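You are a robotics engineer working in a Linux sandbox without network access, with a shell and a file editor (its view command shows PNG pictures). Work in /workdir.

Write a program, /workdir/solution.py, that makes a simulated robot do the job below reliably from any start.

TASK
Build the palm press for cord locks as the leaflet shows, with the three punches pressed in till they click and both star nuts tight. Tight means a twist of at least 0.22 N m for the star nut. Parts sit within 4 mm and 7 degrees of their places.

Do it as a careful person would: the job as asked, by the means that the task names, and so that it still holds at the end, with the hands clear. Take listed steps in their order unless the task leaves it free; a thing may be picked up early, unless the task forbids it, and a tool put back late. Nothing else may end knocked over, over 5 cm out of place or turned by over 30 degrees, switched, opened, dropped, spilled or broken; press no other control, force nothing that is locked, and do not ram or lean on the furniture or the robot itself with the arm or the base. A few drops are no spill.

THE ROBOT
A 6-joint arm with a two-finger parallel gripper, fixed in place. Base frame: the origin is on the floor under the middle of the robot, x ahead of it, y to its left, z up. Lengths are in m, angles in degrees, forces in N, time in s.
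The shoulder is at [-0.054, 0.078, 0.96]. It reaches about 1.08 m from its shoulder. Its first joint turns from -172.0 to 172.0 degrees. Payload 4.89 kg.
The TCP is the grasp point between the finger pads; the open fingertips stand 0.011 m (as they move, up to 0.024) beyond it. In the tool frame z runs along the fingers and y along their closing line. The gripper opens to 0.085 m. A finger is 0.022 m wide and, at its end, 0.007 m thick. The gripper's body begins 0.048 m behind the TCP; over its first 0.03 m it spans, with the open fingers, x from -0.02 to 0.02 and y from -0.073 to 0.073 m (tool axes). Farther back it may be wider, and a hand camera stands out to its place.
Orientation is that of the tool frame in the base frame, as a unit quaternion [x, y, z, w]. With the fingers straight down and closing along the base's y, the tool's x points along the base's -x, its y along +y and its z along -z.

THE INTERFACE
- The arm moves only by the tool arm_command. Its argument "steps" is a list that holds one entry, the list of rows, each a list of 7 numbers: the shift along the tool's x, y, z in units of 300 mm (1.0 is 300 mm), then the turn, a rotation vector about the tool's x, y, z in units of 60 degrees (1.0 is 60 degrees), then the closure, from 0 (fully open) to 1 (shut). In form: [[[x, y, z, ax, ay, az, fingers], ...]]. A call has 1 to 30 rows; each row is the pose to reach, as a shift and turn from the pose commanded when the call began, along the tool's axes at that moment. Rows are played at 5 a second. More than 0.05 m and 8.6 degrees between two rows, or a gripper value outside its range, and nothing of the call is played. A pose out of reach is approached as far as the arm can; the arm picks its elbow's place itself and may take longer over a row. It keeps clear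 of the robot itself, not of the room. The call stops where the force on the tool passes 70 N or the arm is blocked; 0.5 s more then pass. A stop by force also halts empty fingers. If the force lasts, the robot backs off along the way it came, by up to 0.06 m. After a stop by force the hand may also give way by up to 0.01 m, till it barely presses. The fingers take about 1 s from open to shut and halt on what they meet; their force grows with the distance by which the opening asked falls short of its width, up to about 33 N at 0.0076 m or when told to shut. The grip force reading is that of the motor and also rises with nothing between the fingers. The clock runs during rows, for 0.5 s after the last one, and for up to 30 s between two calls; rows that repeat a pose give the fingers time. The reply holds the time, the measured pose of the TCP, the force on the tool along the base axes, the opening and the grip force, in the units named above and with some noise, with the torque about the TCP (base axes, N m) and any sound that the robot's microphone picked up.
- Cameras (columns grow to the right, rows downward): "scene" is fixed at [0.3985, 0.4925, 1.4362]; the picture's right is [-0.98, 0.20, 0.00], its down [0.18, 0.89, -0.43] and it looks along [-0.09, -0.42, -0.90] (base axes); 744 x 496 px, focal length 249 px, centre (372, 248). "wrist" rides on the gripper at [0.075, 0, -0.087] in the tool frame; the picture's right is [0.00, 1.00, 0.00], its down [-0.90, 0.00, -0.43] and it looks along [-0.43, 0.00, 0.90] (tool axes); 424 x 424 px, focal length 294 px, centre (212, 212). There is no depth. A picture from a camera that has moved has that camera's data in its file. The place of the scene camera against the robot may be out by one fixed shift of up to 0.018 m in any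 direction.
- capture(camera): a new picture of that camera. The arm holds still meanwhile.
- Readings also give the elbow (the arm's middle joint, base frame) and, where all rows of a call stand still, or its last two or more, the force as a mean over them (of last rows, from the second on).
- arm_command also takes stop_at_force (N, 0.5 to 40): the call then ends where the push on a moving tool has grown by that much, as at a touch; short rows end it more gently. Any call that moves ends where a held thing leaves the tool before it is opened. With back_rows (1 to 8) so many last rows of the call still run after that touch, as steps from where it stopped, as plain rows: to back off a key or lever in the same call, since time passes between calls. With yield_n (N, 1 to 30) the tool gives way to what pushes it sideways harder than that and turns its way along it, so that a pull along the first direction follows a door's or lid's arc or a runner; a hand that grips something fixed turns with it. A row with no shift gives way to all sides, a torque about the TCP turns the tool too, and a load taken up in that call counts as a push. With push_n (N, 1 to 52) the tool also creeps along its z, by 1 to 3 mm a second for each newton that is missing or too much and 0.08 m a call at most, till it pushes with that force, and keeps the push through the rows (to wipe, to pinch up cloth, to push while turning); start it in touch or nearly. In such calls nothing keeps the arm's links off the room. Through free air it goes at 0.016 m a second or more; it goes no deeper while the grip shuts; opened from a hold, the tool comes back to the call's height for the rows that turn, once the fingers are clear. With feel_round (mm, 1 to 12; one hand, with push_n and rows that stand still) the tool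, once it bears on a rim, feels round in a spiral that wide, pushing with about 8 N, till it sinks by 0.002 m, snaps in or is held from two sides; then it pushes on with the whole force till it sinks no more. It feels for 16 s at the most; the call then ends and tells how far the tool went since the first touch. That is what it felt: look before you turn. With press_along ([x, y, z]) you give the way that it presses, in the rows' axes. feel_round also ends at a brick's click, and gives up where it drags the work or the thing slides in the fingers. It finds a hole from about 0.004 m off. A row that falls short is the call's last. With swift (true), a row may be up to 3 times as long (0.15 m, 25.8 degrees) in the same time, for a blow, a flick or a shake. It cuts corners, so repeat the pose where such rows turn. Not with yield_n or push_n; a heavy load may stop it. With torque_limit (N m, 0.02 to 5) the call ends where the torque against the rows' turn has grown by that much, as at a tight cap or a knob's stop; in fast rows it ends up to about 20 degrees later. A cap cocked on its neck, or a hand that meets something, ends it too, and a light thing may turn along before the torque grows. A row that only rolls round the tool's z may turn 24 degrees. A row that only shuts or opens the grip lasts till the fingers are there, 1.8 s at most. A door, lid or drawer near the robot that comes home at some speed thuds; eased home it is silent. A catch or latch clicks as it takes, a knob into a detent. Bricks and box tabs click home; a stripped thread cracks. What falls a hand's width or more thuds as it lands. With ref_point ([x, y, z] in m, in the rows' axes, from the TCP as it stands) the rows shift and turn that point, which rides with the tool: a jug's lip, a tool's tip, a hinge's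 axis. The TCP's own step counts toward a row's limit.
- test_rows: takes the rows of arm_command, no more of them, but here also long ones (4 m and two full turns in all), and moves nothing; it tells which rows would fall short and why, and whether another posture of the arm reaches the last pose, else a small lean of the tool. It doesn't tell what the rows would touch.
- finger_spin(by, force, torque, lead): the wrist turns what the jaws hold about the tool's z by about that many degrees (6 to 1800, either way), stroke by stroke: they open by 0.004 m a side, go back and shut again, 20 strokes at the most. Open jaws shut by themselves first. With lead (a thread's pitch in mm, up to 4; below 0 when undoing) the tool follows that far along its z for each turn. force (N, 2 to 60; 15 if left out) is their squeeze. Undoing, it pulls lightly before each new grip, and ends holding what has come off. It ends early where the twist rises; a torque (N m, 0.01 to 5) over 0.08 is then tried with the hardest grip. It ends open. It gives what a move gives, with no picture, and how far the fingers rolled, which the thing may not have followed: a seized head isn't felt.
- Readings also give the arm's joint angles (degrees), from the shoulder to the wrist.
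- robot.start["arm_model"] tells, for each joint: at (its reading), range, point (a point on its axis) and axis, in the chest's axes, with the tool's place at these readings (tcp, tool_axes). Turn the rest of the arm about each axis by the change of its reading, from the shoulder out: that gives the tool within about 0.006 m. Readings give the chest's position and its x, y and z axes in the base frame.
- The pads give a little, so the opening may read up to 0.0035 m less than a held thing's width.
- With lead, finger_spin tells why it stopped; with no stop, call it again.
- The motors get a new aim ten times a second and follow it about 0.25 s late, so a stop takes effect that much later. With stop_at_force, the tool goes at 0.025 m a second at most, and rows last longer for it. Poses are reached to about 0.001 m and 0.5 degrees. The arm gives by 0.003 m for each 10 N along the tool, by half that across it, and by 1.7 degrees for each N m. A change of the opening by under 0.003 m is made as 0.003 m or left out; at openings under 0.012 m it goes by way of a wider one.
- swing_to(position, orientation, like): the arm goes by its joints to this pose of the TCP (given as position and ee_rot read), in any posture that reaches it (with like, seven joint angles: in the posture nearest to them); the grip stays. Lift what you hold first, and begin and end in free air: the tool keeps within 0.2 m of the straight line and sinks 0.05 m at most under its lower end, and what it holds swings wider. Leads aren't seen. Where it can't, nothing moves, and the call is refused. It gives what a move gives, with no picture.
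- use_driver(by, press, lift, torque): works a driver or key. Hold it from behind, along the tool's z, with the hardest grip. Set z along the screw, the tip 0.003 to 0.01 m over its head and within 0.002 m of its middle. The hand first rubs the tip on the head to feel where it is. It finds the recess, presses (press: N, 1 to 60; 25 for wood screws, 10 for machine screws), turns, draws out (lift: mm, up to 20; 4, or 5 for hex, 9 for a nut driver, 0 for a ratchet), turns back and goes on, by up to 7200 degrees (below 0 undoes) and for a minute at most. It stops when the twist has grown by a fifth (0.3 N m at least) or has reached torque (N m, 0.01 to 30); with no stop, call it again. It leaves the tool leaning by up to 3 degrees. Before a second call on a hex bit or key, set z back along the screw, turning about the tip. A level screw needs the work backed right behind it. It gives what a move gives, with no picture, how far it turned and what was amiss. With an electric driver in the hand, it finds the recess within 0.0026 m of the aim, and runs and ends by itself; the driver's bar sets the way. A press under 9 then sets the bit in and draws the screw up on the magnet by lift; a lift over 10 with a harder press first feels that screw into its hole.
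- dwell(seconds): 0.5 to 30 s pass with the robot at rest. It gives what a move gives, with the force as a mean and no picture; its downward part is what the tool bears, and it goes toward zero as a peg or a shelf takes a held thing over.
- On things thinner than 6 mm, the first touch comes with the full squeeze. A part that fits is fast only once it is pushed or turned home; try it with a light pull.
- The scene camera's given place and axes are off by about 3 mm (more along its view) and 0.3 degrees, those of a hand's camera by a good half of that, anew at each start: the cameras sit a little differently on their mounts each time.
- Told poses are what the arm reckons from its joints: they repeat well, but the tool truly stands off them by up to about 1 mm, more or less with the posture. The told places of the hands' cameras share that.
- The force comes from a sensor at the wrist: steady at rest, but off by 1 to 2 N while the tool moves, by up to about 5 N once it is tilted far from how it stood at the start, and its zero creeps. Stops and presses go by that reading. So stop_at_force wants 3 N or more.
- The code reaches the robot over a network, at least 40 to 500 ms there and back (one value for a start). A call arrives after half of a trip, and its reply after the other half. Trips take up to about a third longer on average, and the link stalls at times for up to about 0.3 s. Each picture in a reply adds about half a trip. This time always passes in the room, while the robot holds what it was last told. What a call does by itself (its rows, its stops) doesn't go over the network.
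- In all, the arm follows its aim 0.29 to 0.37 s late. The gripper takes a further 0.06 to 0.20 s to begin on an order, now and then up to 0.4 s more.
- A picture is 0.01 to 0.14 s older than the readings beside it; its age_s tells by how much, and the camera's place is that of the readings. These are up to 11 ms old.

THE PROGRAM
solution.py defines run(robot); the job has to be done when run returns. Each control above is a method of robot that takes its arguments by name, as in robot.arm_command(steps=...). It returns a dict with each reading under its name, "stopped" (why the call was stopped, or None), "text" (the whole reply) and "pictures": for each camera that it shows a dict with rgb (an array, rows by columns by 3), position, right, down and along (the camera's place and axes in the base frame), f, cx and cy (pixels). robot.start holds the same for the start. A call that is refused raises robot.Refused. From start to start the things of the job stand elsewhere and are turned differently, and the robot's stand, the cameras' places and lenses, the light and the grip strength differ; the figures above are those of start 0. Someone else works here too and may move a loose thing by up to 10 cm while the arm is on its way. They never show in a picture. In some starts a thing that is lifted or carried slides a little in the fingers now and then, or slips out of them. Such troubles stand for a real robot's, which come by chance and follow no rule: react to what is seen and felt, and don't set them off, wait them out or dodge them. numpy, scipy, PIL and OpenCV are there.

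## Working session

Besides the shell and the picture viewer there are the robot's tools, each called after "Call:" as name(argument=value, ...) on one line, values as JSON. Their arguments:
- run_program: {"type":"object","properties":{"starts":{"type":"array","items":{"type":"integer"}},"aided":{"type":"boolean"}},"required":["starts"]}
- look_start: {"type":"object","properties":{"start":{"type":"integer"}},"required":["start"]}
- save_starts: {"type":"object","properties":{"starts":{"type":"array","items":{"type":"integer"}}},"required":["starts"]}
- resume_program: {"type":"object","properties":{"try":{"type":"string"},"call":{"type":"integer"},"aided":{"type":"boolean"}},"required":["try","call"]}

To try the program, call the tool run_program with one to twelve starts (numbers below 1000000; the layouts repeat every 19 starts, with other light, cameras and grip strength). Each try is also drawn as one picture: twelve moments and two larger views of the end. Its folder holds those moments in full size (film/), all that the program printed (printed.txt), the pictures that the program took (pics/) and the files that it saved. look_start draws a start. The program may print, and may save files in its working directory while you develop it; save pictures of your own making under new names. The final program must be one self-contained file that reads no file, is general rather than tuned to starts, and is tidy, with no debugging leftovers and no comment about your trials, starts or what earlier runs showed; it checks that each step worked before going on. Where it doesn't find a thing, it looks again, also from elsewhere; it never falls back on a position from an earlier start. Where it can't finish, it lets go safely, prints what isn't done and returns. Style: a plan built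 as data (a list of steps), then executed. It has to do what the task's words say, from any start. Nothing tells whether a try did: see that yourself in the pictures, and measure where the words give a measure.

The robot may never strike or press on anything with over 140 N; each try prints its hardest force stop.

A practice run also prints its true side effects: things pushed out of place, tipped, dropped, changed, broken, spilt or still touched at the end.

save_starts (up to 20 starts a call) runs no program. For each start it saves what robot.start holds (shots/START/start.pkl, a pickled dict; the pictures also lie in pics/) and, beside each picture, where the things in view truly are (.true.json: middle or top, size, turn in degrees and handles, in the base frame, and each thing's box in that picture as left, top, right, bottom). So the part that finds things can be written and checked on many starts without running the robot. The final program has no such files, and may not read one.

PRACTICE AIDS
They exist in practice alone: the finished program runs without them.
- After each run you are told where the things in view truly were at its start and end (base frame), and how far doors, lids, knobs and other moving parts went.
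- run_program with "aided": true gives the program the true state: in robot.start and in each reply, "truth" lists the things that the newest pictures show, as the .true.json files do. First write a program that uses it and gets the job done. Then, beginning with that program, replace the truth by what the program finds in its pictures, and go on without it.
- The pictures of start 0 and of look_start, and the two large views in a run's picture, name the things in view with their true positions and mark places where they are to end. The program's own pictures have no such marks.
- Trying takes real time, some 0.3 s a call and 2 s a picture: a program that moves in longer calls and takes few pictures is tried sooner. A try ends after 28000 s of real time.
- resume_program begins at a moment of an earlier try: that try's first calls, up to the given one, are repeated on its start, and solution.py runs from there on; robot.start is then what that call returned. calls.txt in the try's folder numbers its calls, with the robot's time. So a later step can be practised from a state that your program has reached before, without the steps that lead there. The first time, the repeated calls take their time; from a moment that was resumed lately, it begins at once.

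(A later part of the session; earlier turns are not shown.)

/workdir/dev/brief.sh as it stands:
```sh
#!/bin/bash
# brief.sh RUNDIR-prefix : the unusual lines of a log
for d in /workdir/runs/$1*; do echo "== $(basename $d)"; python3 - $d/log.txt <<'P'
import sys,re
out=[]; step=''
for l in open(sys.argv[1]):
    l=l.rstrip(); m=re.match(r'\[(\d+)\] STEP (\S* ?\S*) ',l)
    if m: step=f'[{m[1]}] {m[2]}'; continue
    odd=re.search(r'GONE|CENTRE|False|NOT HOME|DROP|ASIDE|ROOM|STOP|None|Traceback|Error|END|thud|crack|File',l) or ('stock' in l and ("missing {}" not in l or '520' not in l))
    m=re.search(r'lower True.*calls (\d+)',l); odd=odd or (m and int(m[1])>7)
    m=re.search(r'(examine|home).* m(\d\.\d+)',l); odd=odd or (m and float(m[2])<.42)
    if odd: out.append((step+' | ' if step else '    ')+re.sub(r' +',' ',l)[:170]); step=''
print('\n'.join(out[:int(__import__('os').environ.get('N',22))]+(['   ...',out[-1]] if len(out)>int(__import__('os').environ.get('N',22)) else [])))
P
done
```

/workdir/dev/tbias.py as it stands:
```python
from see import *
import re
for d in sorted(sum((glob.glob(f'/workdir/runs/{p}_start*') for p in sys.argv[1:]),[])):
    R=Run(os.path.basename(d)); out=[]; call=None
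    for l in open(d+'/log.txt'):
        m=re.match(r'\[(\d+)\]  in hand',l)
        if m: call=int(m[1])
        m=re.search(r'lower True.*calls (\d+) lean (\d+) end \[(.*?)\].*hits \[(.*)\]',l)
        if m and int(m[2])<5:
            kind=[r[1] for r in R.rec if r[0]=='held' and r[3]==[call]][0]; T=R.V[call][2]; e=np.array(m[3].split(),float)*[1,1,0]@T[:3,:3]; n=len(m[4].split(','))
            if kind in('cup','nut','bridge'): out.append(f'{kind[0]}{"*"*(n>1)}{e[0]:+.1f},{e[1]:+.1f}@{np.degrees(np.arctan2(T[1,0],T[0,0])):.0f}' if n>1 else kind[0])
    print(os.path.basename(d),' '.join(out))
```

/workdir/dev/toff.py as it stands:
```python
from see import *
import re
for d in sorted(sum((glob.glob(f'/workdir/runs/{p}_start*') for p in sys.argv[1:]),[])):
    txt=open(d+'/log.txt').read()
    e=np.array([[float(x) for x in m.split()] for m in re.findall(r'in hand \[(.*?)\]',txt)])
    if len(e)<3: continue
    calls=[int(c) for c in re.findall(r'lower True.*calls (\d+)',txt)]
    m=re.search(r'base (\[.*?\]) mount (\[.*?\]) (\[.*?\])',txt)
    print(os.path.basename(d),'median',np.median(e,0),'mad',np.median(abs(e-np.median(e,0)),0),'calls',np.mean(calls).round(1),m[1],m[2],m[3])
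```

Call:
run_program(starts=[123,124,125,126,127,128,129,130,131,132,133,134], aided=true)

```text
start 123: the program ran to its end; ended at 1657 s after 509 calls; force stops 0; side effects: none; picture: runs/024_start123/film.png
truly, at the start (base frame, m): red ram bar middle [0.485, 0.338, 0.752], turned 88.0 degrees; blue bridge middle [0.748, 0.271, 0.755], turned 76.0 degrees; nest cup middle [0.469, 0.494, 0.754], turned 90.0 degrees; nest cup middle [0.594, 0.462, 0.76], turned 102.0 degrees; nest cup middle [0.81, 0.419, 0.751], turned -165.0 degrees; stop collar middle [0.601, 0.536, 0.754], turned -95.0 degrees; die spring middle [0.595, 0.382, 0.767], turned 38.0 degrees; guide bush middle [0.649, 0.073, 0.759], turned -117.0 degrees; stop collar middle [0.491, 0.59, 0.753], turned 126.0 degrees; die spring middle [0.65, 0.421, 0.767], turned -111.0 degrees; guide bush middle [0.61, -0.124, 0.753], turned -177.0 degrees; push rod middle [0.489, -0.048, 0.783], turned 11.0 degrees; punch middle [0.769, 0.134, 0.754], turned 9.0 degrees; punch middle [0.722, 0.135, 0.758], turned -174.0 degrees; punch middle [0.758, 0.003, 0.757], turned -24.0 degrees; star nut middle [0.5, 0.034, 0.757], turned 107.0 degrees
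truly, at the end (base frame, m): red ram bar middle [0.631, 0.25, 0.82], turned 90.0 degrees; blue bridge middle [0.631, 0.25, 0.873], turned 90.0 degrees; nest cup middle [0.631, 0.21, 0.77], turned 137.0 degrees; nest cup middle [0.63, 0.251, 0.77], turned -137.0 degrees; nest cup middle [0.631, 0.291, 0.77], turned 75.0 degrees; stop collar middle [0.631, 0.172, 0.772], turned -7.0 degrees; die spring middle [0.631, 0.327, 0.796], turned 69.0 degrees; guide bush middle [0.631, 0.328, 0.825], turned -19.0 degrees; stop collar middle [0.631, 0.328, 0.772], turned 28.0 degrees; die spring middle [0.631, 0.171, 0.796], turned 34.0 degrees; guide bush middle [0.631, 0.172, 0.825], turned -75.0 degrees; push rod middle [0.632, 0.25, 0.879], turned 113.0 degrees; punch middle [0.632, 0.21, 0.82], turned 102.0 degrees; punch middle [0.631, 0.29, 0.82], turned -111.0 degrees; punch middle [0.631, 0.25, 0.82], turned 11.0 degrees; star nut middle [0.63, 0.172, 0.887], turned 75.0 degrees
The press is built.

start 124: the program ran to its end; ended at 1598 s after 460 calls; force stops 0; side effects: none; picture: runs/024_start124/film.png
truly, at the start (base frame, m): red ram bar middle [0.525, 0.17, 0.755], turned 103.0 degrees; blue bridge middle [0.73, 0.25, 0.755], turned -90.0 degrees; nest cup middle [0.496, 0.414, 0.76], turned -111.0 degrees; nest cup middle [0.754, 0.629, 0.754], turned 176.0 degrees; nest cup middle [0.83, 0.404, 0.751], turned -134.0 degrees; stop collar middle [0.511, 0.464, 0.754], turned 25.0 degrees; die spring middle [0.528, 0.596, 0.767], turned 41.0 degrees; guide bush middle [0.482, -0.006, 0.752], turned -13.0 degrees; stop collar middle [0.666, 0.397, 0.754], turned 8.0 degrees; die spring middle [0.678, 0.509, 0.767], turned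 89.0 degrees; guide bush middle [0.613, -0.037, 0.759], turned -106.0 degrees; push rod middle [0.7, -0.07, 0.792], turned -90.0 degrees; punch middle [0.839, 0.056, 0.749], turned 33.0 degrees; punch middle [0.737, 0.014, 0.758], turned 107.0 degrees; punch middle [0.82, 0.242, 0.749], turned -93.0 degrees; star nut middle [0.64, -0.098, 0.757], turned -72.0 degrees
truly, at the end (base frame, m): red ram bar middle [0.631, 0.251, 0.82], turned 90.0 degrees; blue bridge middle [0.631, 0.25, 0.873], turned -90.0 degrees; nest cup middle [0.63, 0.211, 0.77], turned 11.0 degrees; nest cup middle [0.63, 0.291, 0.77], turned -9.0 degrees; nest cup middle [0.631, 0.251, 0.77], turned 105.0 degrees; stop collar middle [0.63, 0.329, 0.772], turned 108.0 degrees; die spring middle [0.629, 0.328, 0.796], turned 34.0 degrees; guide bush middle [0.631, 0.328, 0.825], turned -58.0 degrees; stop collar middle [0.63, 0.172, 0.772], turned -163.0 degrees; die spring middle [0.629, 0.171, 0.796], turned 75.0 degrees; guide bush middle [0.631, 0.172, 0.825], turned -17.0 degrees; push rod middle [0.63, 0.251, 0.879], turned 9.0 degrees; punch middle [0.631, 0.251, 0.82], turned 168.0 degrees; punch middle [0.631, 0.291, 0.82], turned -81.0 degrees; punch middle [0.631, 0.211, 0.82], turned 176.0 degrees; star nut middle [0.63, 0.328, 0.887], turned -45.0 degrees
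The press is built.

start 125: the program ran to its end; ended at 1447 s after 400 calls; force stops 0; side effects: none; picture: runs/024_start125/film.png
truly, at the start (base frame, m): red ram bar middle [0.435, 0.353, 0.753], turned 103.0 degrees; blue bridge middle [0.709, 0.553, 0.755], turned 57.0 degrees; nest cup middle [0.454, 0.123, 0.76], turned -21.0 degrees; nest cup middle [0.511, 0.439, 0.76], turned 159.0 degrees; nest cup middle [0.795, 0.389, 0.751], turned 104.0 degrees; stop collar middle [0.47, 0.506, 0.754], turned 77.0 degrees; die spring middle [0.557, 0.646, 0.767], turned -16.0 degrees; guide bush middle [0.54, 0.006, 0.759], turned -54.0 degrees; stop collar middle [0.601, 0.493, 0.754], turned 145.0 degrees; die spring middle [0.558, 0.548, 0.767], turned -49.0 degrees; guide bush middle [0.53, 0.083, 0.759], turned 28.0 degrees; push rod middle [0.652, -0.124, 0.754], turned 119.0 degrees; punch middle [0.771, 0.212, 0.749], turned 90.0 degrees; punch middle [0.768, 0.121, 0.749], turned -155.0 degrees; punch middle [0.704, 0.073, 0.758], turned 54.0 degrees; star nut middle [0.518, 0.138, 0.757], turned 170.0 degrees
truly, at the end (base frame, m): red ram bar middle [0.58, 0.301, 0.82], turned 90.0 degrees; blue bridge middle [0.579, 0.301, 0.873], turned 90.0 degrees; nest cup middle [0.579, 0.341, 0.77], turned -140.0 degrees; nest cup middle [0.58, 0.301, 0.77], turned -7.0 degrees; nest cup middle [0.58, 0.261, 0.77], turned -135.0 degrees; stop collar middle [0.579, 0.379, 0.772], turned 4.0 degrees; die spring middle [0.579, 0.38, 0.796], turned -147.0 degrees; guide bush middle [0.58, 0.223, 0.825], turned 41.0 degrees; stop collar middle [0.58, 0.222, 0.772], turned -156.0 degrees; die spring middle [0.581, 0.222, 0.796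], turned -169.0 degrees; guide bush middle [0.58, 0.379, 0.825], turned -89.0 degrees; push rod middle [0.58, 0.301, 0.879], turned -51.0 degrees; punch middle [0.58, 0.301, 0.82], turned 35.0 degrees; punch middle [0.58, 0.261, 0.82], turned 176.0 degrees; punch middle [0.58, 0.341, 0.82], turned -146.0 degrees; star nut middle [0.58, 0.378, 0.887], turned -103.0 degrees
The press is built.

start 126: the program ran to its end; ended at 1924 s after 565 calls; force stops 0; side effects: none; picture: runs/024_start126/film.png
truly, at the start (base frame, m): red ram bar middle [0.58, 0.25, 0.755], turned -90.0 degrees; blue bridge middle [0.78, 0.25, 0.755], turned -90.0 degrees; nest cup middle [0.58, 0.574, 0.76], turned 178.0 degrees; nest cup middle [0.548, 0.381, 0.76], turned 5.0 degrees; nest cup middle [0.865, 0.401, 0.751], turned 53.0 degrees; stop collar middle [0.702, 0.535, 0.754], turned -153.0 degrees; die spring middle [0.702, 0.453, 0.767], turned -10.0 degrees; guide bush middle [0.498, 0.023, 0.75], turned 15.0 degrees; stop collar middle [0.662, 0.588, 0.754], turned 123.0 degrees; die spring middle [0.638, 0.488, 0.767], turned 80.0 degrees; guide bush middle [0.649, -0.019, 0.759], turned -40.0 degrees; push rod middle [0.645, -0.143, 0.754], turned -16.0 degrees; punch middle [0.858, 0.271, 0.749], turned 122.0 degrees; punch middle [0.82, 0.019, 0.754], turned -10.0 degrees; punch middle [0.849, 0.132, 0.749], turned 76.0 degrees; star nut middle [0.598, 0.118, 0.757], turned -11.0 degrees
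truly, at the end (base frame, m): red ram bar middle [0.68, 0.25, 0.82], turned -90.0 degrees; blue bridge middle [0.679, 0.25, 0.873], turned -90.0 degrees; nest cup middle [0.679, 0.21, 0.77], turned -73.0 degrees; nest cup middle [0.679, 0.25, 0.77], turned 125.0 degrees; nest cup middle [0.679, 0.289, 0.77], turned -70.0 degrees; stop collar middle [0.68, 0.328, 0.772], turned -158.0 degrees; die spring middle [0.68, 0.328, 0.796], turned -106.0 degrees; guide bush middle [0.68, 0.172, 0.825], turned -91.0 degrees; stop collar middle [0.68, 0.171, 0.772], turned 132.0 degrees; die spring middle [0.679, 0.17, 0.796], turned 154.0 degrees; guide bush middle [0.68, 0.328, 0.825], turned 171.0 degrees; push rod middle [0.68, 0.25, 0.879], turned -22.0 degrees; punch middle [0.68, 0.29, 0.82], turned -78.0 degrees; punch middle [0.68, 0.25, 0.82], turned 100.0 degrees; punch middle [0.68, 0.21, 0.82], turned 154.0 degrees; star nut middle [0.679, 0.172, 0.887], turned 20.0 degrees
The press is built.

start 127: the program ran to its end; ended at 1831 s after 566 calls; force stops 0; side effects: none; picture: runs/024_start127/film.png
truly, at the start (base frame, m): red ram bar middle [0.63, 0.3, 0.755], turned -90.0 degrees; blue bridge middle [0.83, 0.3, 0.755], turned -90.0 degrees; nest cup middle [0.695, 0.511, 0.76], turned -10.0 degrees; nest cup middle [0.583, 0.476, 0.756], turned -91.0 degrees; nest cup middle [0.842, 0.532, 0.76], turned -54.0 degrees; stop collar middle [0.62, 0.557, 0.754], turned -2.0 degrees; die spring middle [0.668, 0.672, 0.752], turned -179.0 degrees; guide bush middle [0.686, 0.128, 0.759], turned 11.0 degrees; stop collar middle [0.734, 0.653, 0.753], turned -147.0 degrees; die spring middle [0.736, 0.565, 0.767], turned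 89.0 degrees; guide bush middle [0.605, 0.168, 0.759], turned 56.0 degrees; push rod middle [0.8, -0.02, 0.792], turned -90.0 degrees; punch middle [0.887, 0.327, 0.749], turned 177.0 degrees; punch middle [0.898, 0.133, 0.749], turned 144.0 degrees; punch middle [0.913, 0.09, 0.749], turned -156.0 degrees; star nut middle [0.721, -0.047, 0.757], turned 36.0 degrees
truly, at the end (base frame, m): red ram bar middle [0.731, 0.299, 0.82], turned -90.0 degrees; blue bridge middle [0.731, 0.3, 0.873], turned -90.0 degrees; nest cup middle [0.731, 0.26, 0.77], turned -125.0 degrees; nest cup middle [0.731, 0.34, 0.77], turned -77.0 degrees; nest cup middle [0.731, 0.3, 0.77], turned 51.0 degrees; stop collar middle [0.731, 0.378, 0.772], turned -77.0 degrees; die spring middle [0.731, 0.378, 0.796], turned 151.0 degrees; guide bush middle [0.731, 0.378, 0.825], turned 107.0 degrees; stop collar middle [0.731, 0.222, 0.772], turned -121.0 degrees; die spring middle [0.732, 0.223, 0.796], turned 113.0 degrees; guide bush middle [0.731, 0.221, 0.825], turned 143.0 degrees; push rod middle [0.732, 0.299, 0.879], turned 99.0 degrees; punch middle [0.731, 0.299, 0.82], turned 152.0 degrees; punch middle [0.731, 0.339, 0.82], turned -176.0 degrees; punch middle [0.731, 0.259, 0.82], turned -75.0 degrees; star nut middle [0.73, 0.378, 0.887], turned 129.0 degrees
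The press is built.

start 128: the program ran to its end; ended at 1741 s after 470 calls; force stops 0; side effects: none; picture: runs/024_start128/film.png
truly, at the start (base frame, m): red ram bar middle [0.63, 0.3, 0.755], turned -90.0 degrees; blue bridge middle [0.864, 0.457, 0.755], turned -87.0 degrees; nest cup middle [0.762, 0.515, 0.76], turned 70.0 degrees; nest cup middle [0.753, 0.462, 0.76], turned -27.0 degrees; nest cup middle [0.877, 0.201, 0.755], turned -24.0 degrees; stop collar middle [0.694, 0.559, 0.754], turned -114.0 degrees; die spring middle [0.562, 0.605, 0.752], turned -88.0 degrees; guide bush middle [0.729, 0.11, 0.759], turned 81.0 degrees; stop collar middle [0.689, 0.611, 0.754], turned 114.0 degrees; die spring middle [0.741, 0.613, 0.767], turned 26.0 degrees; guide bush middle [0.571, -0.041, 0.753], turned 94.0 degrees; push rod middle [0.694, 0.006, 0.792], turned 107.0 degrees; punch middle [0.933, 0.342, 0.749], turned 75.0 degrees; punch middle [0.882, 0.13, 0.749], turned -139.0 degrees; punch middle [0.847, 0.034, 0.758], turned -60.0 degrees; star nut middle [0.624, 0.07, 0.757], turned -116.0 degrees
truly, at the end (base frame, m): red ram bar middle [0.731, 0.301, 0.82], turned -90.0 degrees; blue bridge middle [0.729, 0.301, 0.873], turned -90.0 degrees; nest cup middle [0.729, 0.261, 0.77], turned -168.0 degrees; nest cup middle [0.729, 0.341, 0.77], turned -147.0 degrees; nest cup middle [0.729, 0.301, 0.77], turned 90.0 degrees; stop collar middle [0.73, 0.223, 0.772], turned 162.0 degrees; die spring middle [0.73, 0.223, 0.796], turned -103.0 degrees; guide bush middle [0.73, 0.223, 0.825], turned 165.0 degrees; stop collar middle [0.73, 0.379, 0.772], turned 168.0 degrees; die spring middle [0.729, 0.378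, 0.796], turned 104.0 degrees; guide bush middle [0.73, 0.379, 0.825], turned 82.0 degrees; push rod middle [0.729, 0.302, 0.879], turned -155.0 degrees; punch middle [0.731, 0.301, 0.82], turned 171.0 degrees; punch middle [0.731, 0.261, 0.82], turned 146.0 degrees; punch middle [0.73, 0.341, 0.82], turned -108.0 degrees; star nut middle [0.73, 0.222, 0.887], turned -51.0 degrees
The press is built.

start 129: the program ran to its end; ended at 1686 s after 442 calls; force stops 0; side effects: none; picture: runs/024_start129/film.png
truly, at the start (base frame, m): red ram bar middle [0.448, 0.329, 0.755], turned 91.0 degrees; blue bridge middle [0.756, 0.146, 0.752], turned -14.0 degrees; nest cup middle [0.548, 0.532, 0.76], turned 145.0 degrees; nest cup middle [0.46, 0.462, 0.76], turned 51.0 degrees; nest cup middle [0.7, 0.447, 0.76], turned 65.0 degrees; stop collar middle [0.48, 0.522, 0.754], turned 154.0 degrees; die spring middle [0.6, 0.431, 0.767], turned -120.0 degrees; guide bush middle [0.42, 0.083, 0.753], turned -90.0 degrees; stop collar middle [0.544, 0.475, 0.754], turned -72.0 degrees; die spring middle [0.521, 0.583, 0.767], turned 141.0 degrees; guide bush middle [0.531, 0.014, 0.759], turned -102.0 degrees; push rod middle [0.604, -0.053, 0.792], turned 93.0 degrees; punch middle [0.685, 0.055, 0.758], turned -38.0 degrees; punch middle [0.755, -0.03, 0.749], turned 110.0 degrees; punch middle [0.694, -0.009, 0.758], turned 139.0 degrees; star nut middle [0.503, 0.395, 0.757], turned 160.0 degrees
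truly, at the end (base frame, m): red ram bar middle [0.581, 0.251, 0.82], turned 90.0 degrees; blue bridge middle [0.581, 0.251, 0.873], turned 90.0 degrees; nest cup middle [0.58, 0.25, 0.77], turned -102.0 degrees; nest cup middle [0.58, 0.29, 0.77], turned -70.0 degrees; nest cup middle [0.58, 0.21, 0.77], turned -174.0 degrees; stop collar middle [0.58, 0.172, 0.772], turned 127.0 degrees; die spring middle [0.578, 0.172, 0.796], turned 57.0 degrees; guide bush middle [0.581, 0.328, 0.825], turned 118.0 degrees; stop collar middle [0.581, 0.328, 0.772], turned -20.0 degrees; die spring middle [0.58, 0.328, 0.796], turned 108.0 degrees; guide bush middle [0.58, 0.172, 0.825], turned -12.0 degrees; push rod middle [0.581, 0.252, 0.879], turned -19.0 degrees; punch middle [0.581, 0.291, 0.82], turned -118.0 degrees; punch middle [0.581, 0.251, 0.82], turned 168.0 degrees; punch middle [0.581, 0.211, 0.82], turned 130.0 degrees; star nut middle [0.58, 0.328, 0.887], turned 138.0 degrees
The press is built.

start 130: the program ran to its end; ended at 1771 s after 531 calls; force stops 0; side effects: none; picture: runs/024_start130/film.png
truly, at the start (base frame, m): red ram bar middle [0.63, 0.2, 0.755], turned -90.0 degrees; blue bridge middle [0.83, 0.2, 0.755], turned -90.0 degrees; nest cup middle [0.733, 0.579, 0.754], turned -179.0 degrees; nest cup middle [0.734, 0.411, 0.76], turned 171.0 degrees; nest cup middle [0.831, 0.486, 0.76], turned 114.0 degrees; stop collar middle [0.723, 0.455, 0.754], turned 85.0 degrees; die spring middle [0.629, 0.409, 0.767], turned 66.0 degrees; guide bush middle [0.761, -0.01, 0.759], turned -179.0 degrees; stop collar middle [0.685, 0.545, 0.754], turned 116.0 degrees; die spring middle [0.79, 0.569, 0.752],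 turned -176.0 degrees; guide bush middle [0.623, -0.061, 0.759], turned 179.0 degrees; push rod middle [0.756, -0.108, 0.792], turned -142.0 degrees; punch middle [0.848, 0.327, 0.758], turned -41.0 degrees; punch middle [0.888, 0.199, 0.749], turned 13.0 degrees; punch middle [0.896, 0.01, 0.749], turned 87.0 degrees; star nut middle [0.752, 0.059, 0.757], turned -49.0 degrees
truly, at the end (base frame, m): red ram bar middle [0.73, 0.2, 0.82], turned -90.0 degrees; blue bridge middle [0.73, 0.201, 0.873], turned -90.0 degrees; nest cup middle [0.731, 0.161, 0.77], turned -140.0 degrees; nest cup middle [0.73, 0.24, 0.77], turned -24.0 degrees; nest cup middle [0.73, 0.2, 0.77], turned -126.0 degrees; stop collar middle [0.73, 0.123, 0.772], turned 52.0 degrees; die spring middle [0.73, 0.123, 0.796], turned 161.0 degrees; guide bush middle [0.73, 0.278, 0.825], turned -80.0 degrees; stop collar middle [0.731, 0.279, 0.772], turned 88.0 degrees; die spring middle [0.731, 0.278, 0.796], turned 141.0 degrees; guide bush middle [0.73, 0.122, 0.825], turned -97.0 degrees; push rod middle [0.73, 0.202, 0.879], turned -40.0 degrees; punch middle [0.73, 0.16, 0.82], turned 56.0 degrees; punch middle [0.73, 0.2, 0.82], turned -175.0 degrees; punch middle [0.73, 0.24, 0.82], turned -158.0 degrees; star nut middle [0.73, 0.278, 0.887], turned -103.0 degrees
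The press is built.

start 131: the program ran to its end; ended at 1677 s after 468 calls; force stops 0; side effects: none; picture: runs/024_start131/film.png
truly, at the start (base frame, m): red ram bar middle [0.53, 0.3, 0.755], turned -90.0 degrees; blue bridge middle [0.788, 0.351, 0.753], turned 158.0 degrees; nest cup middle [0.554, 0.44, 0.76], turned 115.0 degrees; nest cup middle [0.628, 0.545, 0.76], turned -84.0 degrees; nest cup middle [0.832, 0.466, 0.751], turned 56.0 degrees; stop collar middle [0.569, 0.542, 0.754], turned -136.0 degrees; die spring middle [0.629, 0.602, 0.767], turned -110.0 degrees; guide bush middle [0.594, -0.034, 0.759], turned -65.0 degrees; stop collar middle [0.496, 0.66, 0.751], turned 150.0 degrees; die spring middle [0.739, 0.636, 0.767], turned -144.0 degrees; guide bush middle [0.455, 0.148, 0.75], turned 13.0 degrees; push rod middle [0.654, 0.012, 0.792], turned -168.0 degrees; punch middle [0.772, 0.259, 0.753], turned -11.0 degrees; punch middle [0.746, 0.085, 0.758], turned 64.0 degrees; punch middle [0.75, 0.005, 0.758], turned 21.0 degrees; star nut middle [0.532, -0.021, 0.757], turned -56.0 degrees
truly, at the end (base frame, m): red ram bar middle [0.631, 0.301, 0.82], turned -90.0 degrees; blue bridge middle [0.631, 0.3, 0.873], turned 90.0 degrees; nest cup middle [0.63, 0.299, 0.77], turned -134.0 degrees; nest cup middle [0.631, 0.259, 0.77], turned 37.0 degrees; nest cup middle [0.631, 0.34, 0.77], turned -155.0 degrees; stop collar middle [0.63, 0.378, 0.772], turned 78.0 degrees; die spring middle [0.631, 0.223, 0.796], turned 154.0 degrees; guide bush middle [0.631, 0.378, 0.825], turned 144.0 degrees; stop collar middle [0.63, 0.222, 0.772], turned 135.0 degrees; die spring middle [0.63, 0.38, 0.796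], turned -14.0 degrees; guide bush middle [0.631, 0.222, 0.825], turned -15.0 degrees; push rod middle [0.632, 0.299, 0.879], turned 37.0 degrees; punch middle [0.631, 0.301, 0.82], turned -174.0 degrees; punch middle [0.631, 0.261, 0.82], turned 139.0 degrees; punch middle [0.631, 0.341, 0.82], turned -63.0 degrees; star nut middle [0.63, 0.378, 0.887], turned -5.0 degrees
The press is built.

start 132: the program ran to its end; ended at 1401 s after 396 calls; force stops 0; side effects: none; picture: runs/024_start132/film.png
truly, at the start (base frame, m): red ram bar middle [0.652, 0.299, 0.755], turned 89.0 degrees; blue bridge middle [0.873, 0.298, 0.753], turned 83.0 degrees; nest cup middle [0.631, 0.481, 0.76], turned 52.0 degrees; nest cup middle [0.693, 0.527, 0.76], turned 152.0 degrees; nest cup middle [0.809, 0.298, 0.76], turned -5.0 degrees; stop collar middle [0.841, 0.597, 0.754], turned -138.0 degrees; die spring middle [0.605, 0.434, 0.767], turned 95.0 degrees; guide bush middle [0.719, -0.093, 0.759], turned 20.0 degrees; stop collar middle [0.715, 0.48, 0.754], turned -95.0 degrees; die spring middle [0.642, 0.564, 0.767], turned 81.0 degrees; guide bush middle [0.637, -0.083, 0.759], turned -6.0 degrees; push rod middle [0.643, 0.014, 0.792], turned -18.0 degrees; punch middle [0.921, 0.164, 0.749], turned 109.0 degrees; punch middle [0.91, 0.087, 0.749], turned -134.0 degrees; punch middle [0.847, 0.104, 0.758], turned 89.0 degrees; star nut middle [0.705, -0.011, 0.757], turned -33.0 degrees
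truly, at the end (base frame, m): red ram bar middle [0.731, 0.25, 0.82], turned 90.0 degrees; blue bridge middle [0.73, 0.249, 0.873], turned 90.0 degrees; nest cup middle [0.73, 0.29, 0.77], turned -70.0 degrees; nest cup middle [0.73, 0.211, 0.77], turned 33.0 degrees; nest cup middle [0.73, 0.25, 0.77], turned 115.0 degrees; stop collar middle [0.73, 0.328, 0.772], turned 109.0 degrees; die spring middle [0.731, 0.327, 0.796], turned -22.0 degrees; guide bush middle [0.73, 0.328, 0.825], turned 106.0 degrees; stop collar middle [0.73, 0.171, 0.772], turned -49.0 degrees; die spring middle [0.731, 0.171, 0.796], turned 163.0 degrees; guide bush middle [0.731, 0.172, 0.825], turned -121.0 degrees; push rod middle [0.729, 0.249, 0.879], turned 70.0 degrees; punch middle [0.731, 0.25, 0.82], turned -175.0 degrees; punch middle [0.731, 0.29, 0.82], turned 101.0 degrees; punch middle [0.731, 0.21, 0.82], turned 87.0 degrees; star nut middle [0.73, 0.328, 0.887], turned -102.0 degrees
The press is built.

start 133: the program ran to its end; ended at 1501 s after 406 calls; force stops 0; side effects: none; picture: runs/024_start133/film.png
truly, at the start (base frame, m): red ram bar middle [0.58, 0.3, 0.755], turned -90.0 degrees; blue bridge middle [0.82, 0.417, 0.754], turned -71.0 degrees; nest cup middle [0.66, 0.607, 0.76], turned 12.0 degrees; nest cup middle [0.583, 0.647, 0.76], turned 75.0 degrees; nest cup middle [0.888, 0.286, 0.751], turned 10.0 degrees; stop collar middle [0.674, 0.54, 0.754], turned 89.0 degrees; die spring middle [0.799, 0.642, 0.767], turned -166.0 degrees; guide bush middle [0.499, 0.01, 0.75], turned -74.0 degrees; stop collar middle [0.692, 0.467, 0.754], turned -159.0 degrees; die spring middle [0.564, 0.498, 0.767], turned -40.0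 degrees; guide bush middle [0.715, -0.002, 0.759], turned -164.0 degrees; push rod middle [0.648, 0.008, 0.792], turned -10.0 degrees; punch middle [0.804, 0.042, 0.758], turned -8.0 degrees; punch middle [0.839, 0.273, 0.749], turned -6.0 degrees; punch middle [0.845, 0.089, 0.749], turned 131.0 degrees; star nut middle [0.567, 0.442, 0.757], turned -135.0 degrees
truly, at the end (base frame, m): red ram bar middle [0.68, 0.301, 0.82], turned -90.0 degrees; blue bridge middle [0.68, 0.301, 0.873], turned -90.0 degrees; nest cup middle [0.681, 0.301, 0.77], turned 134.0 degrees; nest cup middle [0.681, 0.261, 0.77], turned -165.0 degrees; nest cup middle [0.68, 0.341, 0.77], turned 11.0 degrees; stop collar middle [0.68, 0.222, 0.772], turned 129.0 degrees; die spring middle [0.681, 0.379, 0.796], turned -103.0 degrees; guide bush middle [0.68, 0.223, 0.825], turned 31.0 degrees; stop collar middle [0.68, 0.378, 0.772], turned 161.0 degrees; die spring middle [0.681, 0.223, 0.796], turned 169.0 degrees; guide bush middle [0.68, 0.378, 0.825], turned -76.0 degrees; push rod middle [0.681, 0.301, 0.879], turned 79.0 degrees; punch middle [0.68, 0.341, 0.82], turned -93.0 degrees; punch middle [0.68, 0.261, 0.82], turned -25.0 degrees; punch middle [0.68, 0.301, 0.82], turned -106.0 degrees; star nut middle [0.68, 0.222, 0.887], turned 18.0 degrees
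The press is built.

start 134: the program ran to its end; ended at 1554 s after 428 calls; force stops 0; side effects: none; picture: runs/024_start134/film.png
truly, at the start (base frame, m): red ram bar middle [0.68, 0.3, 0.755], turned -90.0 degrees; blue bridge middle [0.941, 0.087, 0.752], turned -124.0 degrees; nest cup middle [0.67, 0.663, 0.755], turned 120.0 degrees; nest cup middle [0.826, 0.48, 0.76], turned -36.0 degrees; nest cup middle [0.995, 0.25, 0.751], turned 25.0 degrees; stop collar middle [0.742, 0.633, 0.754], turned -10.0 degrees; die spring middle [0.76, 0.546, 0.767], turned -69.0 degrees; guide bush middle [0.802, 0.163, 0.759], turned 144.0 degrees; stop collar middle [0.684, 0.571, 0.754], turned -54.0 degrees; die spring middle [0.872, 0.629, 0.767], turned 126.0 degrees; guide bush middle [0.759, -0.044, 0.759], turned -24.0 degrees; push rod middle [0.76, 0.017, 0.792], turned -104.0 degrees; punch middle [0.961, 0.339, 0.749], turned -153.0 degrees; punch middle [0.85, 0.03, 0.765], turned -90.0 degrees; star nut middle [0.674, 0.005, 0.757], turned -165.0 degrees; star nut middle [0.693, 0.142, 0.757], turned -55.0 degrees
truly, at the end (base frame, m): red ram bar middle [0.781, 0.3, 0.82], turned -90.0 degrees; blue bridge middle [0.78, 0.299, 0.873], turned -90.0 degrees; nest cup middle [0.78, 0.34, 0.77], turned -81.0 degrees; nest cup middle [0.78, 0.3, 0.77], turned 84.0 degrees; nest cup middle [0.78, 0.261, 0.77], turned -94.0 degrees; stop collar middle [0.78, 0.223, 0.772], turned -164.0 degrees; die spring middle [0.782, 0.379, 0.796], turned -59.0 degrees; guide bush middle [0.78, 0.222, 0.825], turned -81.0 degrees; stop collar middle [0.78, 0.378, 0.772], turned -50.0 degrees; die spring middle [0.78, 0.222, 0.796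], turned 143.0 degrees; guide bush middle [0.78, 0.378, 0.825], turned -13.0 degrees; push rod middle [0.781, 0.3, 0.879], turned -13.0 degrees; punch middle [0.781, 0.3, 0.82], turned -151.0 degrees; punch middle [0.781, 0.26, 0.82], turned 120.0 degrees; punch middle [0.781, 0.34, 0.82], turned -57.0 degrees; star nut middle [0.78, 0.222, 0.887], turned -111.0 degrees
The press is built.
```

```bash
cd /workdir && N=14 dev/brief.sh 024 | cut -c1-170; cd dev; export OMP_NUM_THREADS=1 OPENBLAS_NUM_THREADS=1; python3 tbias.py 024; python3 toff.py 024
```

```text
== 024_start123
[24] cup 0 | [57] lower True rise 2 calls 21 lean 0 end [-1.1 0.2 1.6] F [-0.7 0.4 0. ] hits [7.0, 8.2, 7.5, 8.7, 7.3, 7.7, 7.8, 8.5, 7.8, 7.9]
[63] cup -40 | [120] lower True rise 2 calls 29 lean 0 end [-0.8 -0.2 1.2] F [-0.7 0.6 0.5] hits [8.0, 7.4, 7.8, 8.3, 7.8, 7.9, 7.8, 8.0, 8.1, 7.9]
[259] bush -78 | [296] lower True rise 15 calls 23 lean 60 end [-0.6 -1.3 14.3] F [0.8 1.5 2.5] hits [49.1, 48.6, 51.1, 48.5, 48.7, 51.0, 47.4, 49.2, 48.3, 51.0]
[352] punch -40 | [376] lower True rise 12 calls 13 lean 38 end [-0.8 0.4 11.6] F [ 0.2 0.6 -2. ] hits [20.8, 20.8, 20.7, 20.7, 20.7, 20.6, 11.6]
[433] nut -78 | [455] lower True rise 7 calls 10 lean 0 end [-0.6 0. 7.9] F [0.5 0.8 0.7] hits [10.6, 10.7, 11.3, 11.3, 7.9]
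[489] rod 0 | [509] END cpu 150s wall 3431s pics 121
== 024_start124
[169] spring 78 | [177] examine spring [540.7 581.9 761.2] t88 m0.34 moved 28.1 [171, 173, 175, 177]
[235] bush 78 | [261] lower True rise 15 calls 15 lean 45 end [ 0.1 -2. 14.3] F [-0.9 -0.5 0.8] hits [52.0, 38.2, 34.9, 33.7, 35.5, 33.0, 33.3, 14.3]
[440] rod 0 | [460] END cpu 189s wall 3036s pics 134
== 024_start125
[374] rod 0 | [400] END cpu 143s wall 2581s pics 118
== 024_start126
[106] collar 78 | [111] examine collar [711.7 535.6 771.4] t66 m0.00 moved 19.7 GONE [109, 111]
    [117] stock 170 17 missing {} []
[159] spring 78 | [198] lower True rise 36 calls 24 lean 15 end [ 0.4 3.9 72.8] F [ 4.3 -1.3 -0.2] hits [90.4, 90.7, 89.3, 91.5, 90.2, 90.5, 92.7, 93.7, 88.3, 90.3]
[227] bush -78 | [268] NOT HOME bush [678.8 172.2 835.7] t1 m0.56 off [-0.3 -0.1 9.6]
    [268] CENTRE RAM
[284] bush 78 | [294] STOP stopped in row 5: the held thing left the tool; the commanded pose is now the measured one [658.8 37.5 837.7] [ 0.2 -1.6 0.9]
    [304] stock 170 17 missing {} []
    [304] DROPPED
[426] nut -78 | [436] STOP stopped in row 4: the held thing left the tool; the commanded pose is now the measured one [611.8 24.1 816.5] [-0.3 -1.2 0.9]
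    [445] stock 170 17 missing {} []
    [445] DROPPED
[500] rod 0 | [528] STOP stopped in row 4: the held thing left the tool; the commanded pose is now the measured one [629.8 91.6 857.3] [ 0.6 -4.1 -0.2]
    [538] stock 170 17 missing {} []
    [538] DROPPED
   ...
    [565] END cpu 202s wall 3233s pics 161
== 024_start127
[24] cup 0 | [34] STOP stopped in row 20: the held thing left the tool; the commanded pose is now the measured one [626.6 426.9 813.8] [0.2 0.2 0.3]
    [43] stock 170 17 missing {} []
    [43] DROPPED
    [59] STOP stopped in row 4: the held thing left the tool; the commanded pose is now the measured one [698.4 499.8 829.3] [-0.3 0.9 -0.1]
    [68] stock 170 17 missing {} []
    [68] DROPPED
[98] cup -40 | [108] STOP stopped in row 6: the held thing left the tool; the commanded pose is now the measured one [648.3 411.5 873.5] [-0.2 0.5 0. ]
    [117] stock 170 17 missing {} []
    [117] DROPPED
[161] collar -78 | [172] STOP stopped in row 14: the held thing left the tool; the commanded pose is now the measured one [646.2 494.4 815.6] [-0.8 0.7 0.2]
    [181] stock 170 17 missing {} []
    [181] DROPPED
[249] spring 78 | [258] STOP stopped in row 10: the held thing left the tool; the commanded pose is now the measured one [665.8 670.6 808.8] [0.2 1.1 0.4]
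    [260] pick False w32.8
   ...
[544] rod 0 | [566] END cpu 207s wall 3102s pics 168
== 024_start128
[214] bush 78 | [225] examine bush [939.8 785.6 738.1] t110 m0.00 moved 28.9 GONE [217, 220, 222, 225]
    [232] stock 170 16 missing {'bush': 1} []
    [248] stock 600 16 missing {'bush': 1} []
    [255] stock 170 17 missing {} []
[450] rod 0 | [470] END cpu 173s wall 2898s pics 142
== 024_start129
[207] bush 78 | [244] home bush [580.7 329.2 825.9] t1 m0.40 off [0.6 0.5 0.1]
[420] rod 0 | [442] END cpu 176s wall 3810s pics 128
== 024_start130
[46] cup -40 | [72] STOP stopped in row 9: the held thing left the tool; the commanded pose is now the measured one [627.1 475.4 824.3] [0.6 0.8 0.2]
    [81] stock 170 17 missing {} ['punch [895.9 11.7 749.1] t85 m0.41']
    [81] DROPPED
[154] collar 78 | [182] lower True rise 64 calls 16 lean 0 end [ 0.3 -1.1 85.1] F [-0.2 -0.3 0.1] hits [98.8, 98.3, 100.5, 98.3, 100.9, 94.4, 89.5, 85.1]
[364] punch 40 | [415] lower True rise 12 calls 39 lean 60 end [-0.9 -2.7 10.8] F [ 1.2 0.2 -0.5] hits [21.3, 21.1, 21.2, 21.2, 21.1, 21.2, 21.0, 21.1, 21.4, 21.0]
[511] rod 0 | [531] END cpu 197s wall 3348s pics 138
== 024_start131
[24] cup 0 | [45] lower True rise 2 calls 9 lean 0 end [-0.6 -0.5 1.4] F [-0.1 0.6 1.4] hits [7.3, 6.9, 7.5, 8.2, 1.4]
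[229] bush 78 | [256] NOT HOME bush [630.8 378. 834.9] t1 m0.63 off [0.4 0.1 9.9]
    [256] CENTRE RAM
[273] punch 0 | [315] lower True rise 12 calls 15 lean 45 end [-1.2 -1.1 10.8] F [-0.9 -0.5 1.1] hits [21.0, 21.2, 21.5, 19.6, 19.7, 21.0, 21.2, 10.8]
[445] rod 0 | [468] END cpu 168s wall 3253s pics 128
== 024_start132
[376] rod 0 | [396] END cpu 162s wall 2643s pics 116
== 024_start133
[386] rod 0 | [406] END cpu 156s wall 2623s pics 120
== 024_start134
[44] cup -40 | [52] examine cup [670.6 662.4 756.5] t157 m0.12 moved 1.0 GONE [46, 48, 50, 52]
    [59] stock 170 17 missing {} []
[408] rod 0 | [428] END cpu 156s wall 2822s pics 127
024_start123 c*-0.7,+0.9@-60 c*-0.2,+0.8@-60 c b n*-0.0,+0.6@-90 n
024_start124 c c c b n*+1.0,+0.4@-90 n
024_start125 c c*+0.7,-0.4@-60 c b n n*+0.8,+0.3@-90
024_start126 c c c b n n
024_start127 c c b n n*-0.3,+0.4@-90
024_start128 c c n n
024_start129 c*+0.9,+0.7@-60 c*+1.1,+0.4@-60 c b n n
024_start130 c*+0.5,-0.4@-60 c c b n n*+0.9,-0.3@-90
024_start131 c*+0.1,+0.8@-60 c c b n n
024_start132 c c c n n
024_start133 c*+0.5,-0.1@-60 c c b n n*+0.4,-0.0@-90
024_start134 c n n
024_start123 median [-0.1  0.   0. ] mad [0.7 0.  0. ] calls 7.8 [630.  250.5 748.8] [-0.7 -0.7  0. ] [-0.05, 0.04, -0.3]
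024_start124 median [0.4 0.  0. ] mad [0.5 0.1 0. ] calls 2.5 [630.1 251.8 748.8] [ 0.1 -0.6 -0.4] [0.06, 0.05, 0.01]
024_start125 median [0.1 0.  0. ] mad [0.6 0.1 0. ] calls 2.2 [579.6 301.4 749.2] [ 1.5 -2.   0.3] [-0.03, 0.04, 0.03]
024_start126 median [0.3 0.  0. ] mad [0.4 0.  0. ] calls 3.5 [679.  250.3 749.3] [-0.7  0.   2.6] [0.2, 0.14, -0.03]
024_start127 median [-0.2  0.   0.1] mad [0.6 0.1 0.1] calls 2.8 [730.7 299.1 748.5] [ 0.1 -1.1 -3. ] [0.09, 0.1, 0.17]
024_start128 median [0.2 0.  0. ] mad [0.4 0.  0. ] calls 1.9 [728.9 300.3 750. ] [-0.1 -0.1  2.3] [0.17, -0.01, -0.08]
024_start129 median [0.25 0.   0.05] mad [0.4  0.1  0.05] calls 1.9 [579.8 250.9 749. ] [-2.5 -1.   2.6] [0.04, -0.16, 0.05]
024_start130 median [0.4 0.  0. ] mad [0.6 0.1 0. ] calls 5.1 [729.  200.8 748.9] [-0.7 -0.6  2.4] [-0.1, -0.1, -0.13]
024_start131 median [-0.4  0.   0. ] mad [0.3 0.1 0. ] calls 3.0 [630.3 299.8 748.2] [ 0.5 -1.1  0.6] [-0.06, -0.14, -0.07]
024_start132 median [-0.5  0.   0. ] mad [0.3 0.  0. ] calls 2.0 [729.9 250.1 749.3] [-0.1  0.  -0.6] [0.2, -0.09, -0.17]
024_start133 median [0. 0. 0.] mad [0.3 0.1 0. ] calls 1.8 [680.5 300.7 749.5] [-1.1 -0.6  1.4] [0.05, 0.1, -0.33]
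024_start134 median [-0.15  0.    0.  ] mad [0.35 0.   0.  ] calls 2.1 [779.8 300.  748.8] [ 0.8 -0.6 -0. ] [0.1, -0.01, -0.11]
```

View /workdir/runs/024_start127/film.png

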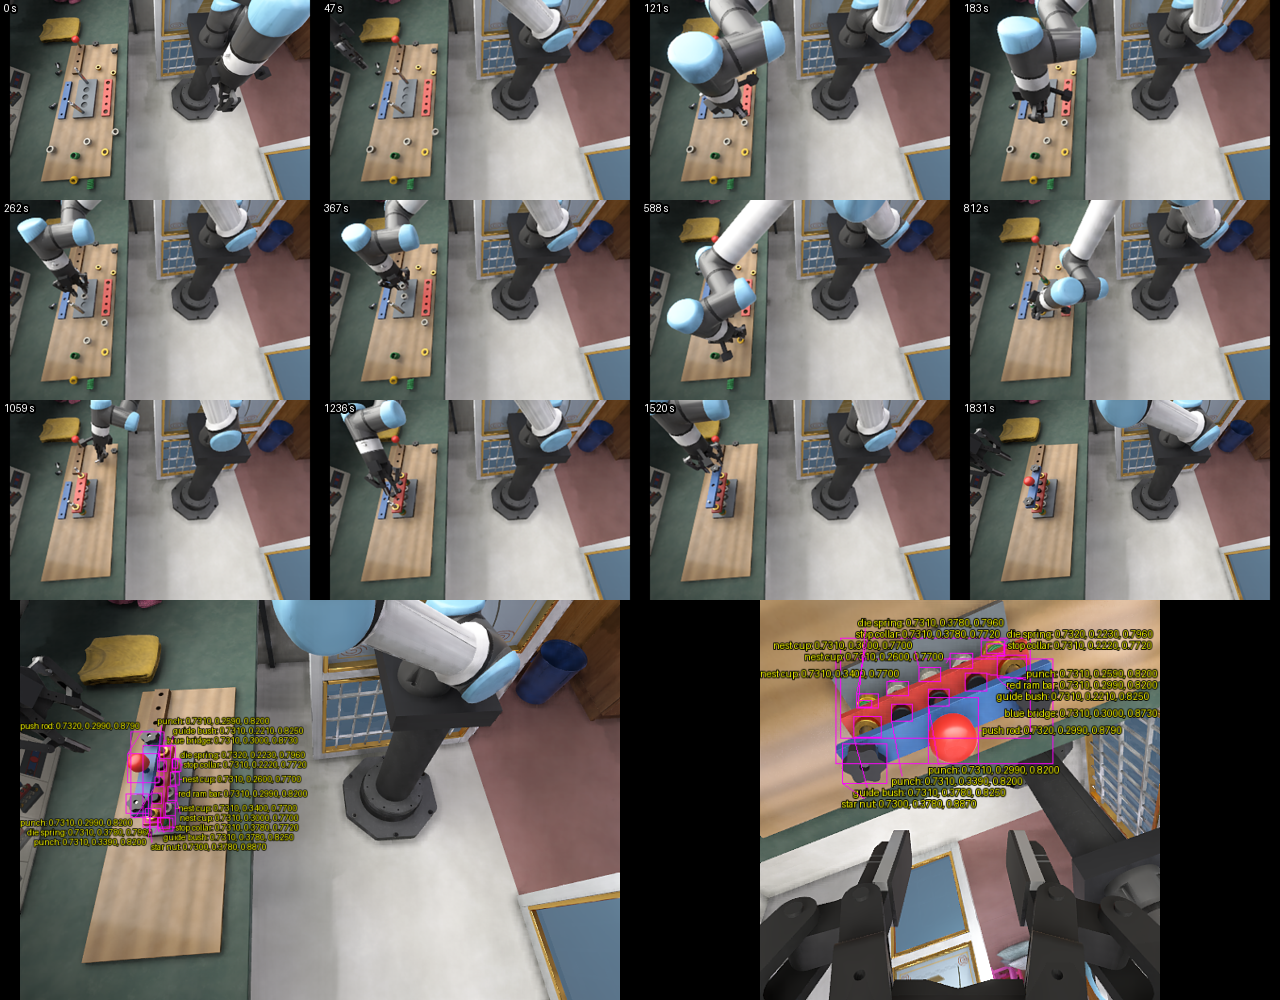

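```bash
cd /workdir && grep -h -o "^Stopped: [^.]*\|Traceback.*\|Error.*" runs/0[12]*/printed.txt | sort | uniq -c; N=40 dev/brief.sh 024_start127 | cut -c1-160 | tail -n +14; grep -h -c "snap\|click" runs/024*/log.txt | tr '\n' ' '; grep -h "heard" runs/024*/log.txt | sed 's/^\[[0-9]*\] *//' | sort | uniq -c; cat src/00_head.py
```

```text
      1 Error: 'ee_rot'
      1 Error: cannot reshape array of size 0 into shape (0,2,newaxis)
      2 Stopped: a punch does not click
      1 Stopped: no bridge could be brought to its place
      4 Stopped: no bush could be brought to its place
      4 Stopped: no cup could be brought to its place
      3 Stopped: no punch could be brought to its place
      1 Stopped: no ram could be brought to its place
      6 Stopped: no spring could be brought to its place
[249] spring 78 | [258] STOP stopped in row 10: the held thing left the tool; the commanded pose is now the measured one [665.8 670.6 808.8] [0.2 1.1 0.4]
    [260] pick False w32.8
    [266] stock 170 17 missing {} []
[414] punch -40 | [437] lower True rise 12 calls 9 lean 60 end [-0.8 1.3 11.2] F [-0.1 3. 2.1] hits [22.1, 20.4, 22.1, 22.1, 11.2]
[544] rod 0 | [566] END cpu 207s wall 3102s pics 168
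3 3 3 3 3 3 3 3 3 3 3 3      36 ['heard: snap']
"""Builds the palm press for cord locks in the order of its leaflet.

Lengths are in millimetres and poses are 4 x 4 matrices in the robot's base frame.
"""
import functools
import itertools
import re
from dataclasses import dataclass, field

import cv2
import numpy as np
from scipy import ndimage, sparse
from scipy.spatial.transform import Rotation

# The shades of each paint, as (share, means, spreads) of log(red / green), log(blue / green) and log brightness,
# each less that of the board's wood in the same light.
SHADES = {
    'wood': [(.55, .01, -.03, -.01, .025, .045, .13), (.4, -.03, .06, .03, .035, .05, .1),
             (.05, .02, -.03, -.5, .04, .06, .3)],
    'table': [(.95, -.35, .19, -.51, .03, .035, .1), (.05, -.34, .2, -.9, .04, .04, .22)],
    'grey': [(.84, -.24, .32, .07, .03, .035, .16), (.16, -.15, .23, -.83, .05, .06, .24)],
    'white': [(.67, -.16, .22, .39, .035, .045, .18), (.33, -.12, .17, -.28, .05, .05, .28)],
    'yellow': [(.48, -.01, -.71, .17, .035, .14, .13), (.32, -.11, -.35, .22, .05, .18, .1),
               (.2, .07, -1.04, -.4, .045, .22, .27)],
    'green': [(.58, -.88, -.24, -.61, .14, .07, .28), (.42, -.76, -.15, -.14, .1, .06, .18)],
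    'brass': [(.48, .04, -.44, -.1, .035, .07, .23), (.33, -.12, -.1, .27, .045, .18, .13),
              (.19, .2, -.73, -.85, .07, .2, .21)],
    'black': [(.6, -.2, .31, -.7, .035, .05, .36), (.2, -.2, .31, -.15, .035, .05, .25),
              (.1, .02, 0, -1.46, .07, .11, .3), (.1, -.34, .25, -1.78, .1, .07, .3)],
    'steel': [(.68, -.18, .28, -.04, .04, .05, .4), (.32, .01, .07, -.41, .1, .12, .2)],
    'red': [(.64, .53, .21, .03, .15, .04, .14), (.36, .9, .13, -.43, .16, .08, .28)],
    'blue': [(.57, -.57, .66, -.24, .09, .06, .37), (.43, -.42, .55, .03, .06, .06, .13)],
}
PAINTS = tuple(SHADES)
```

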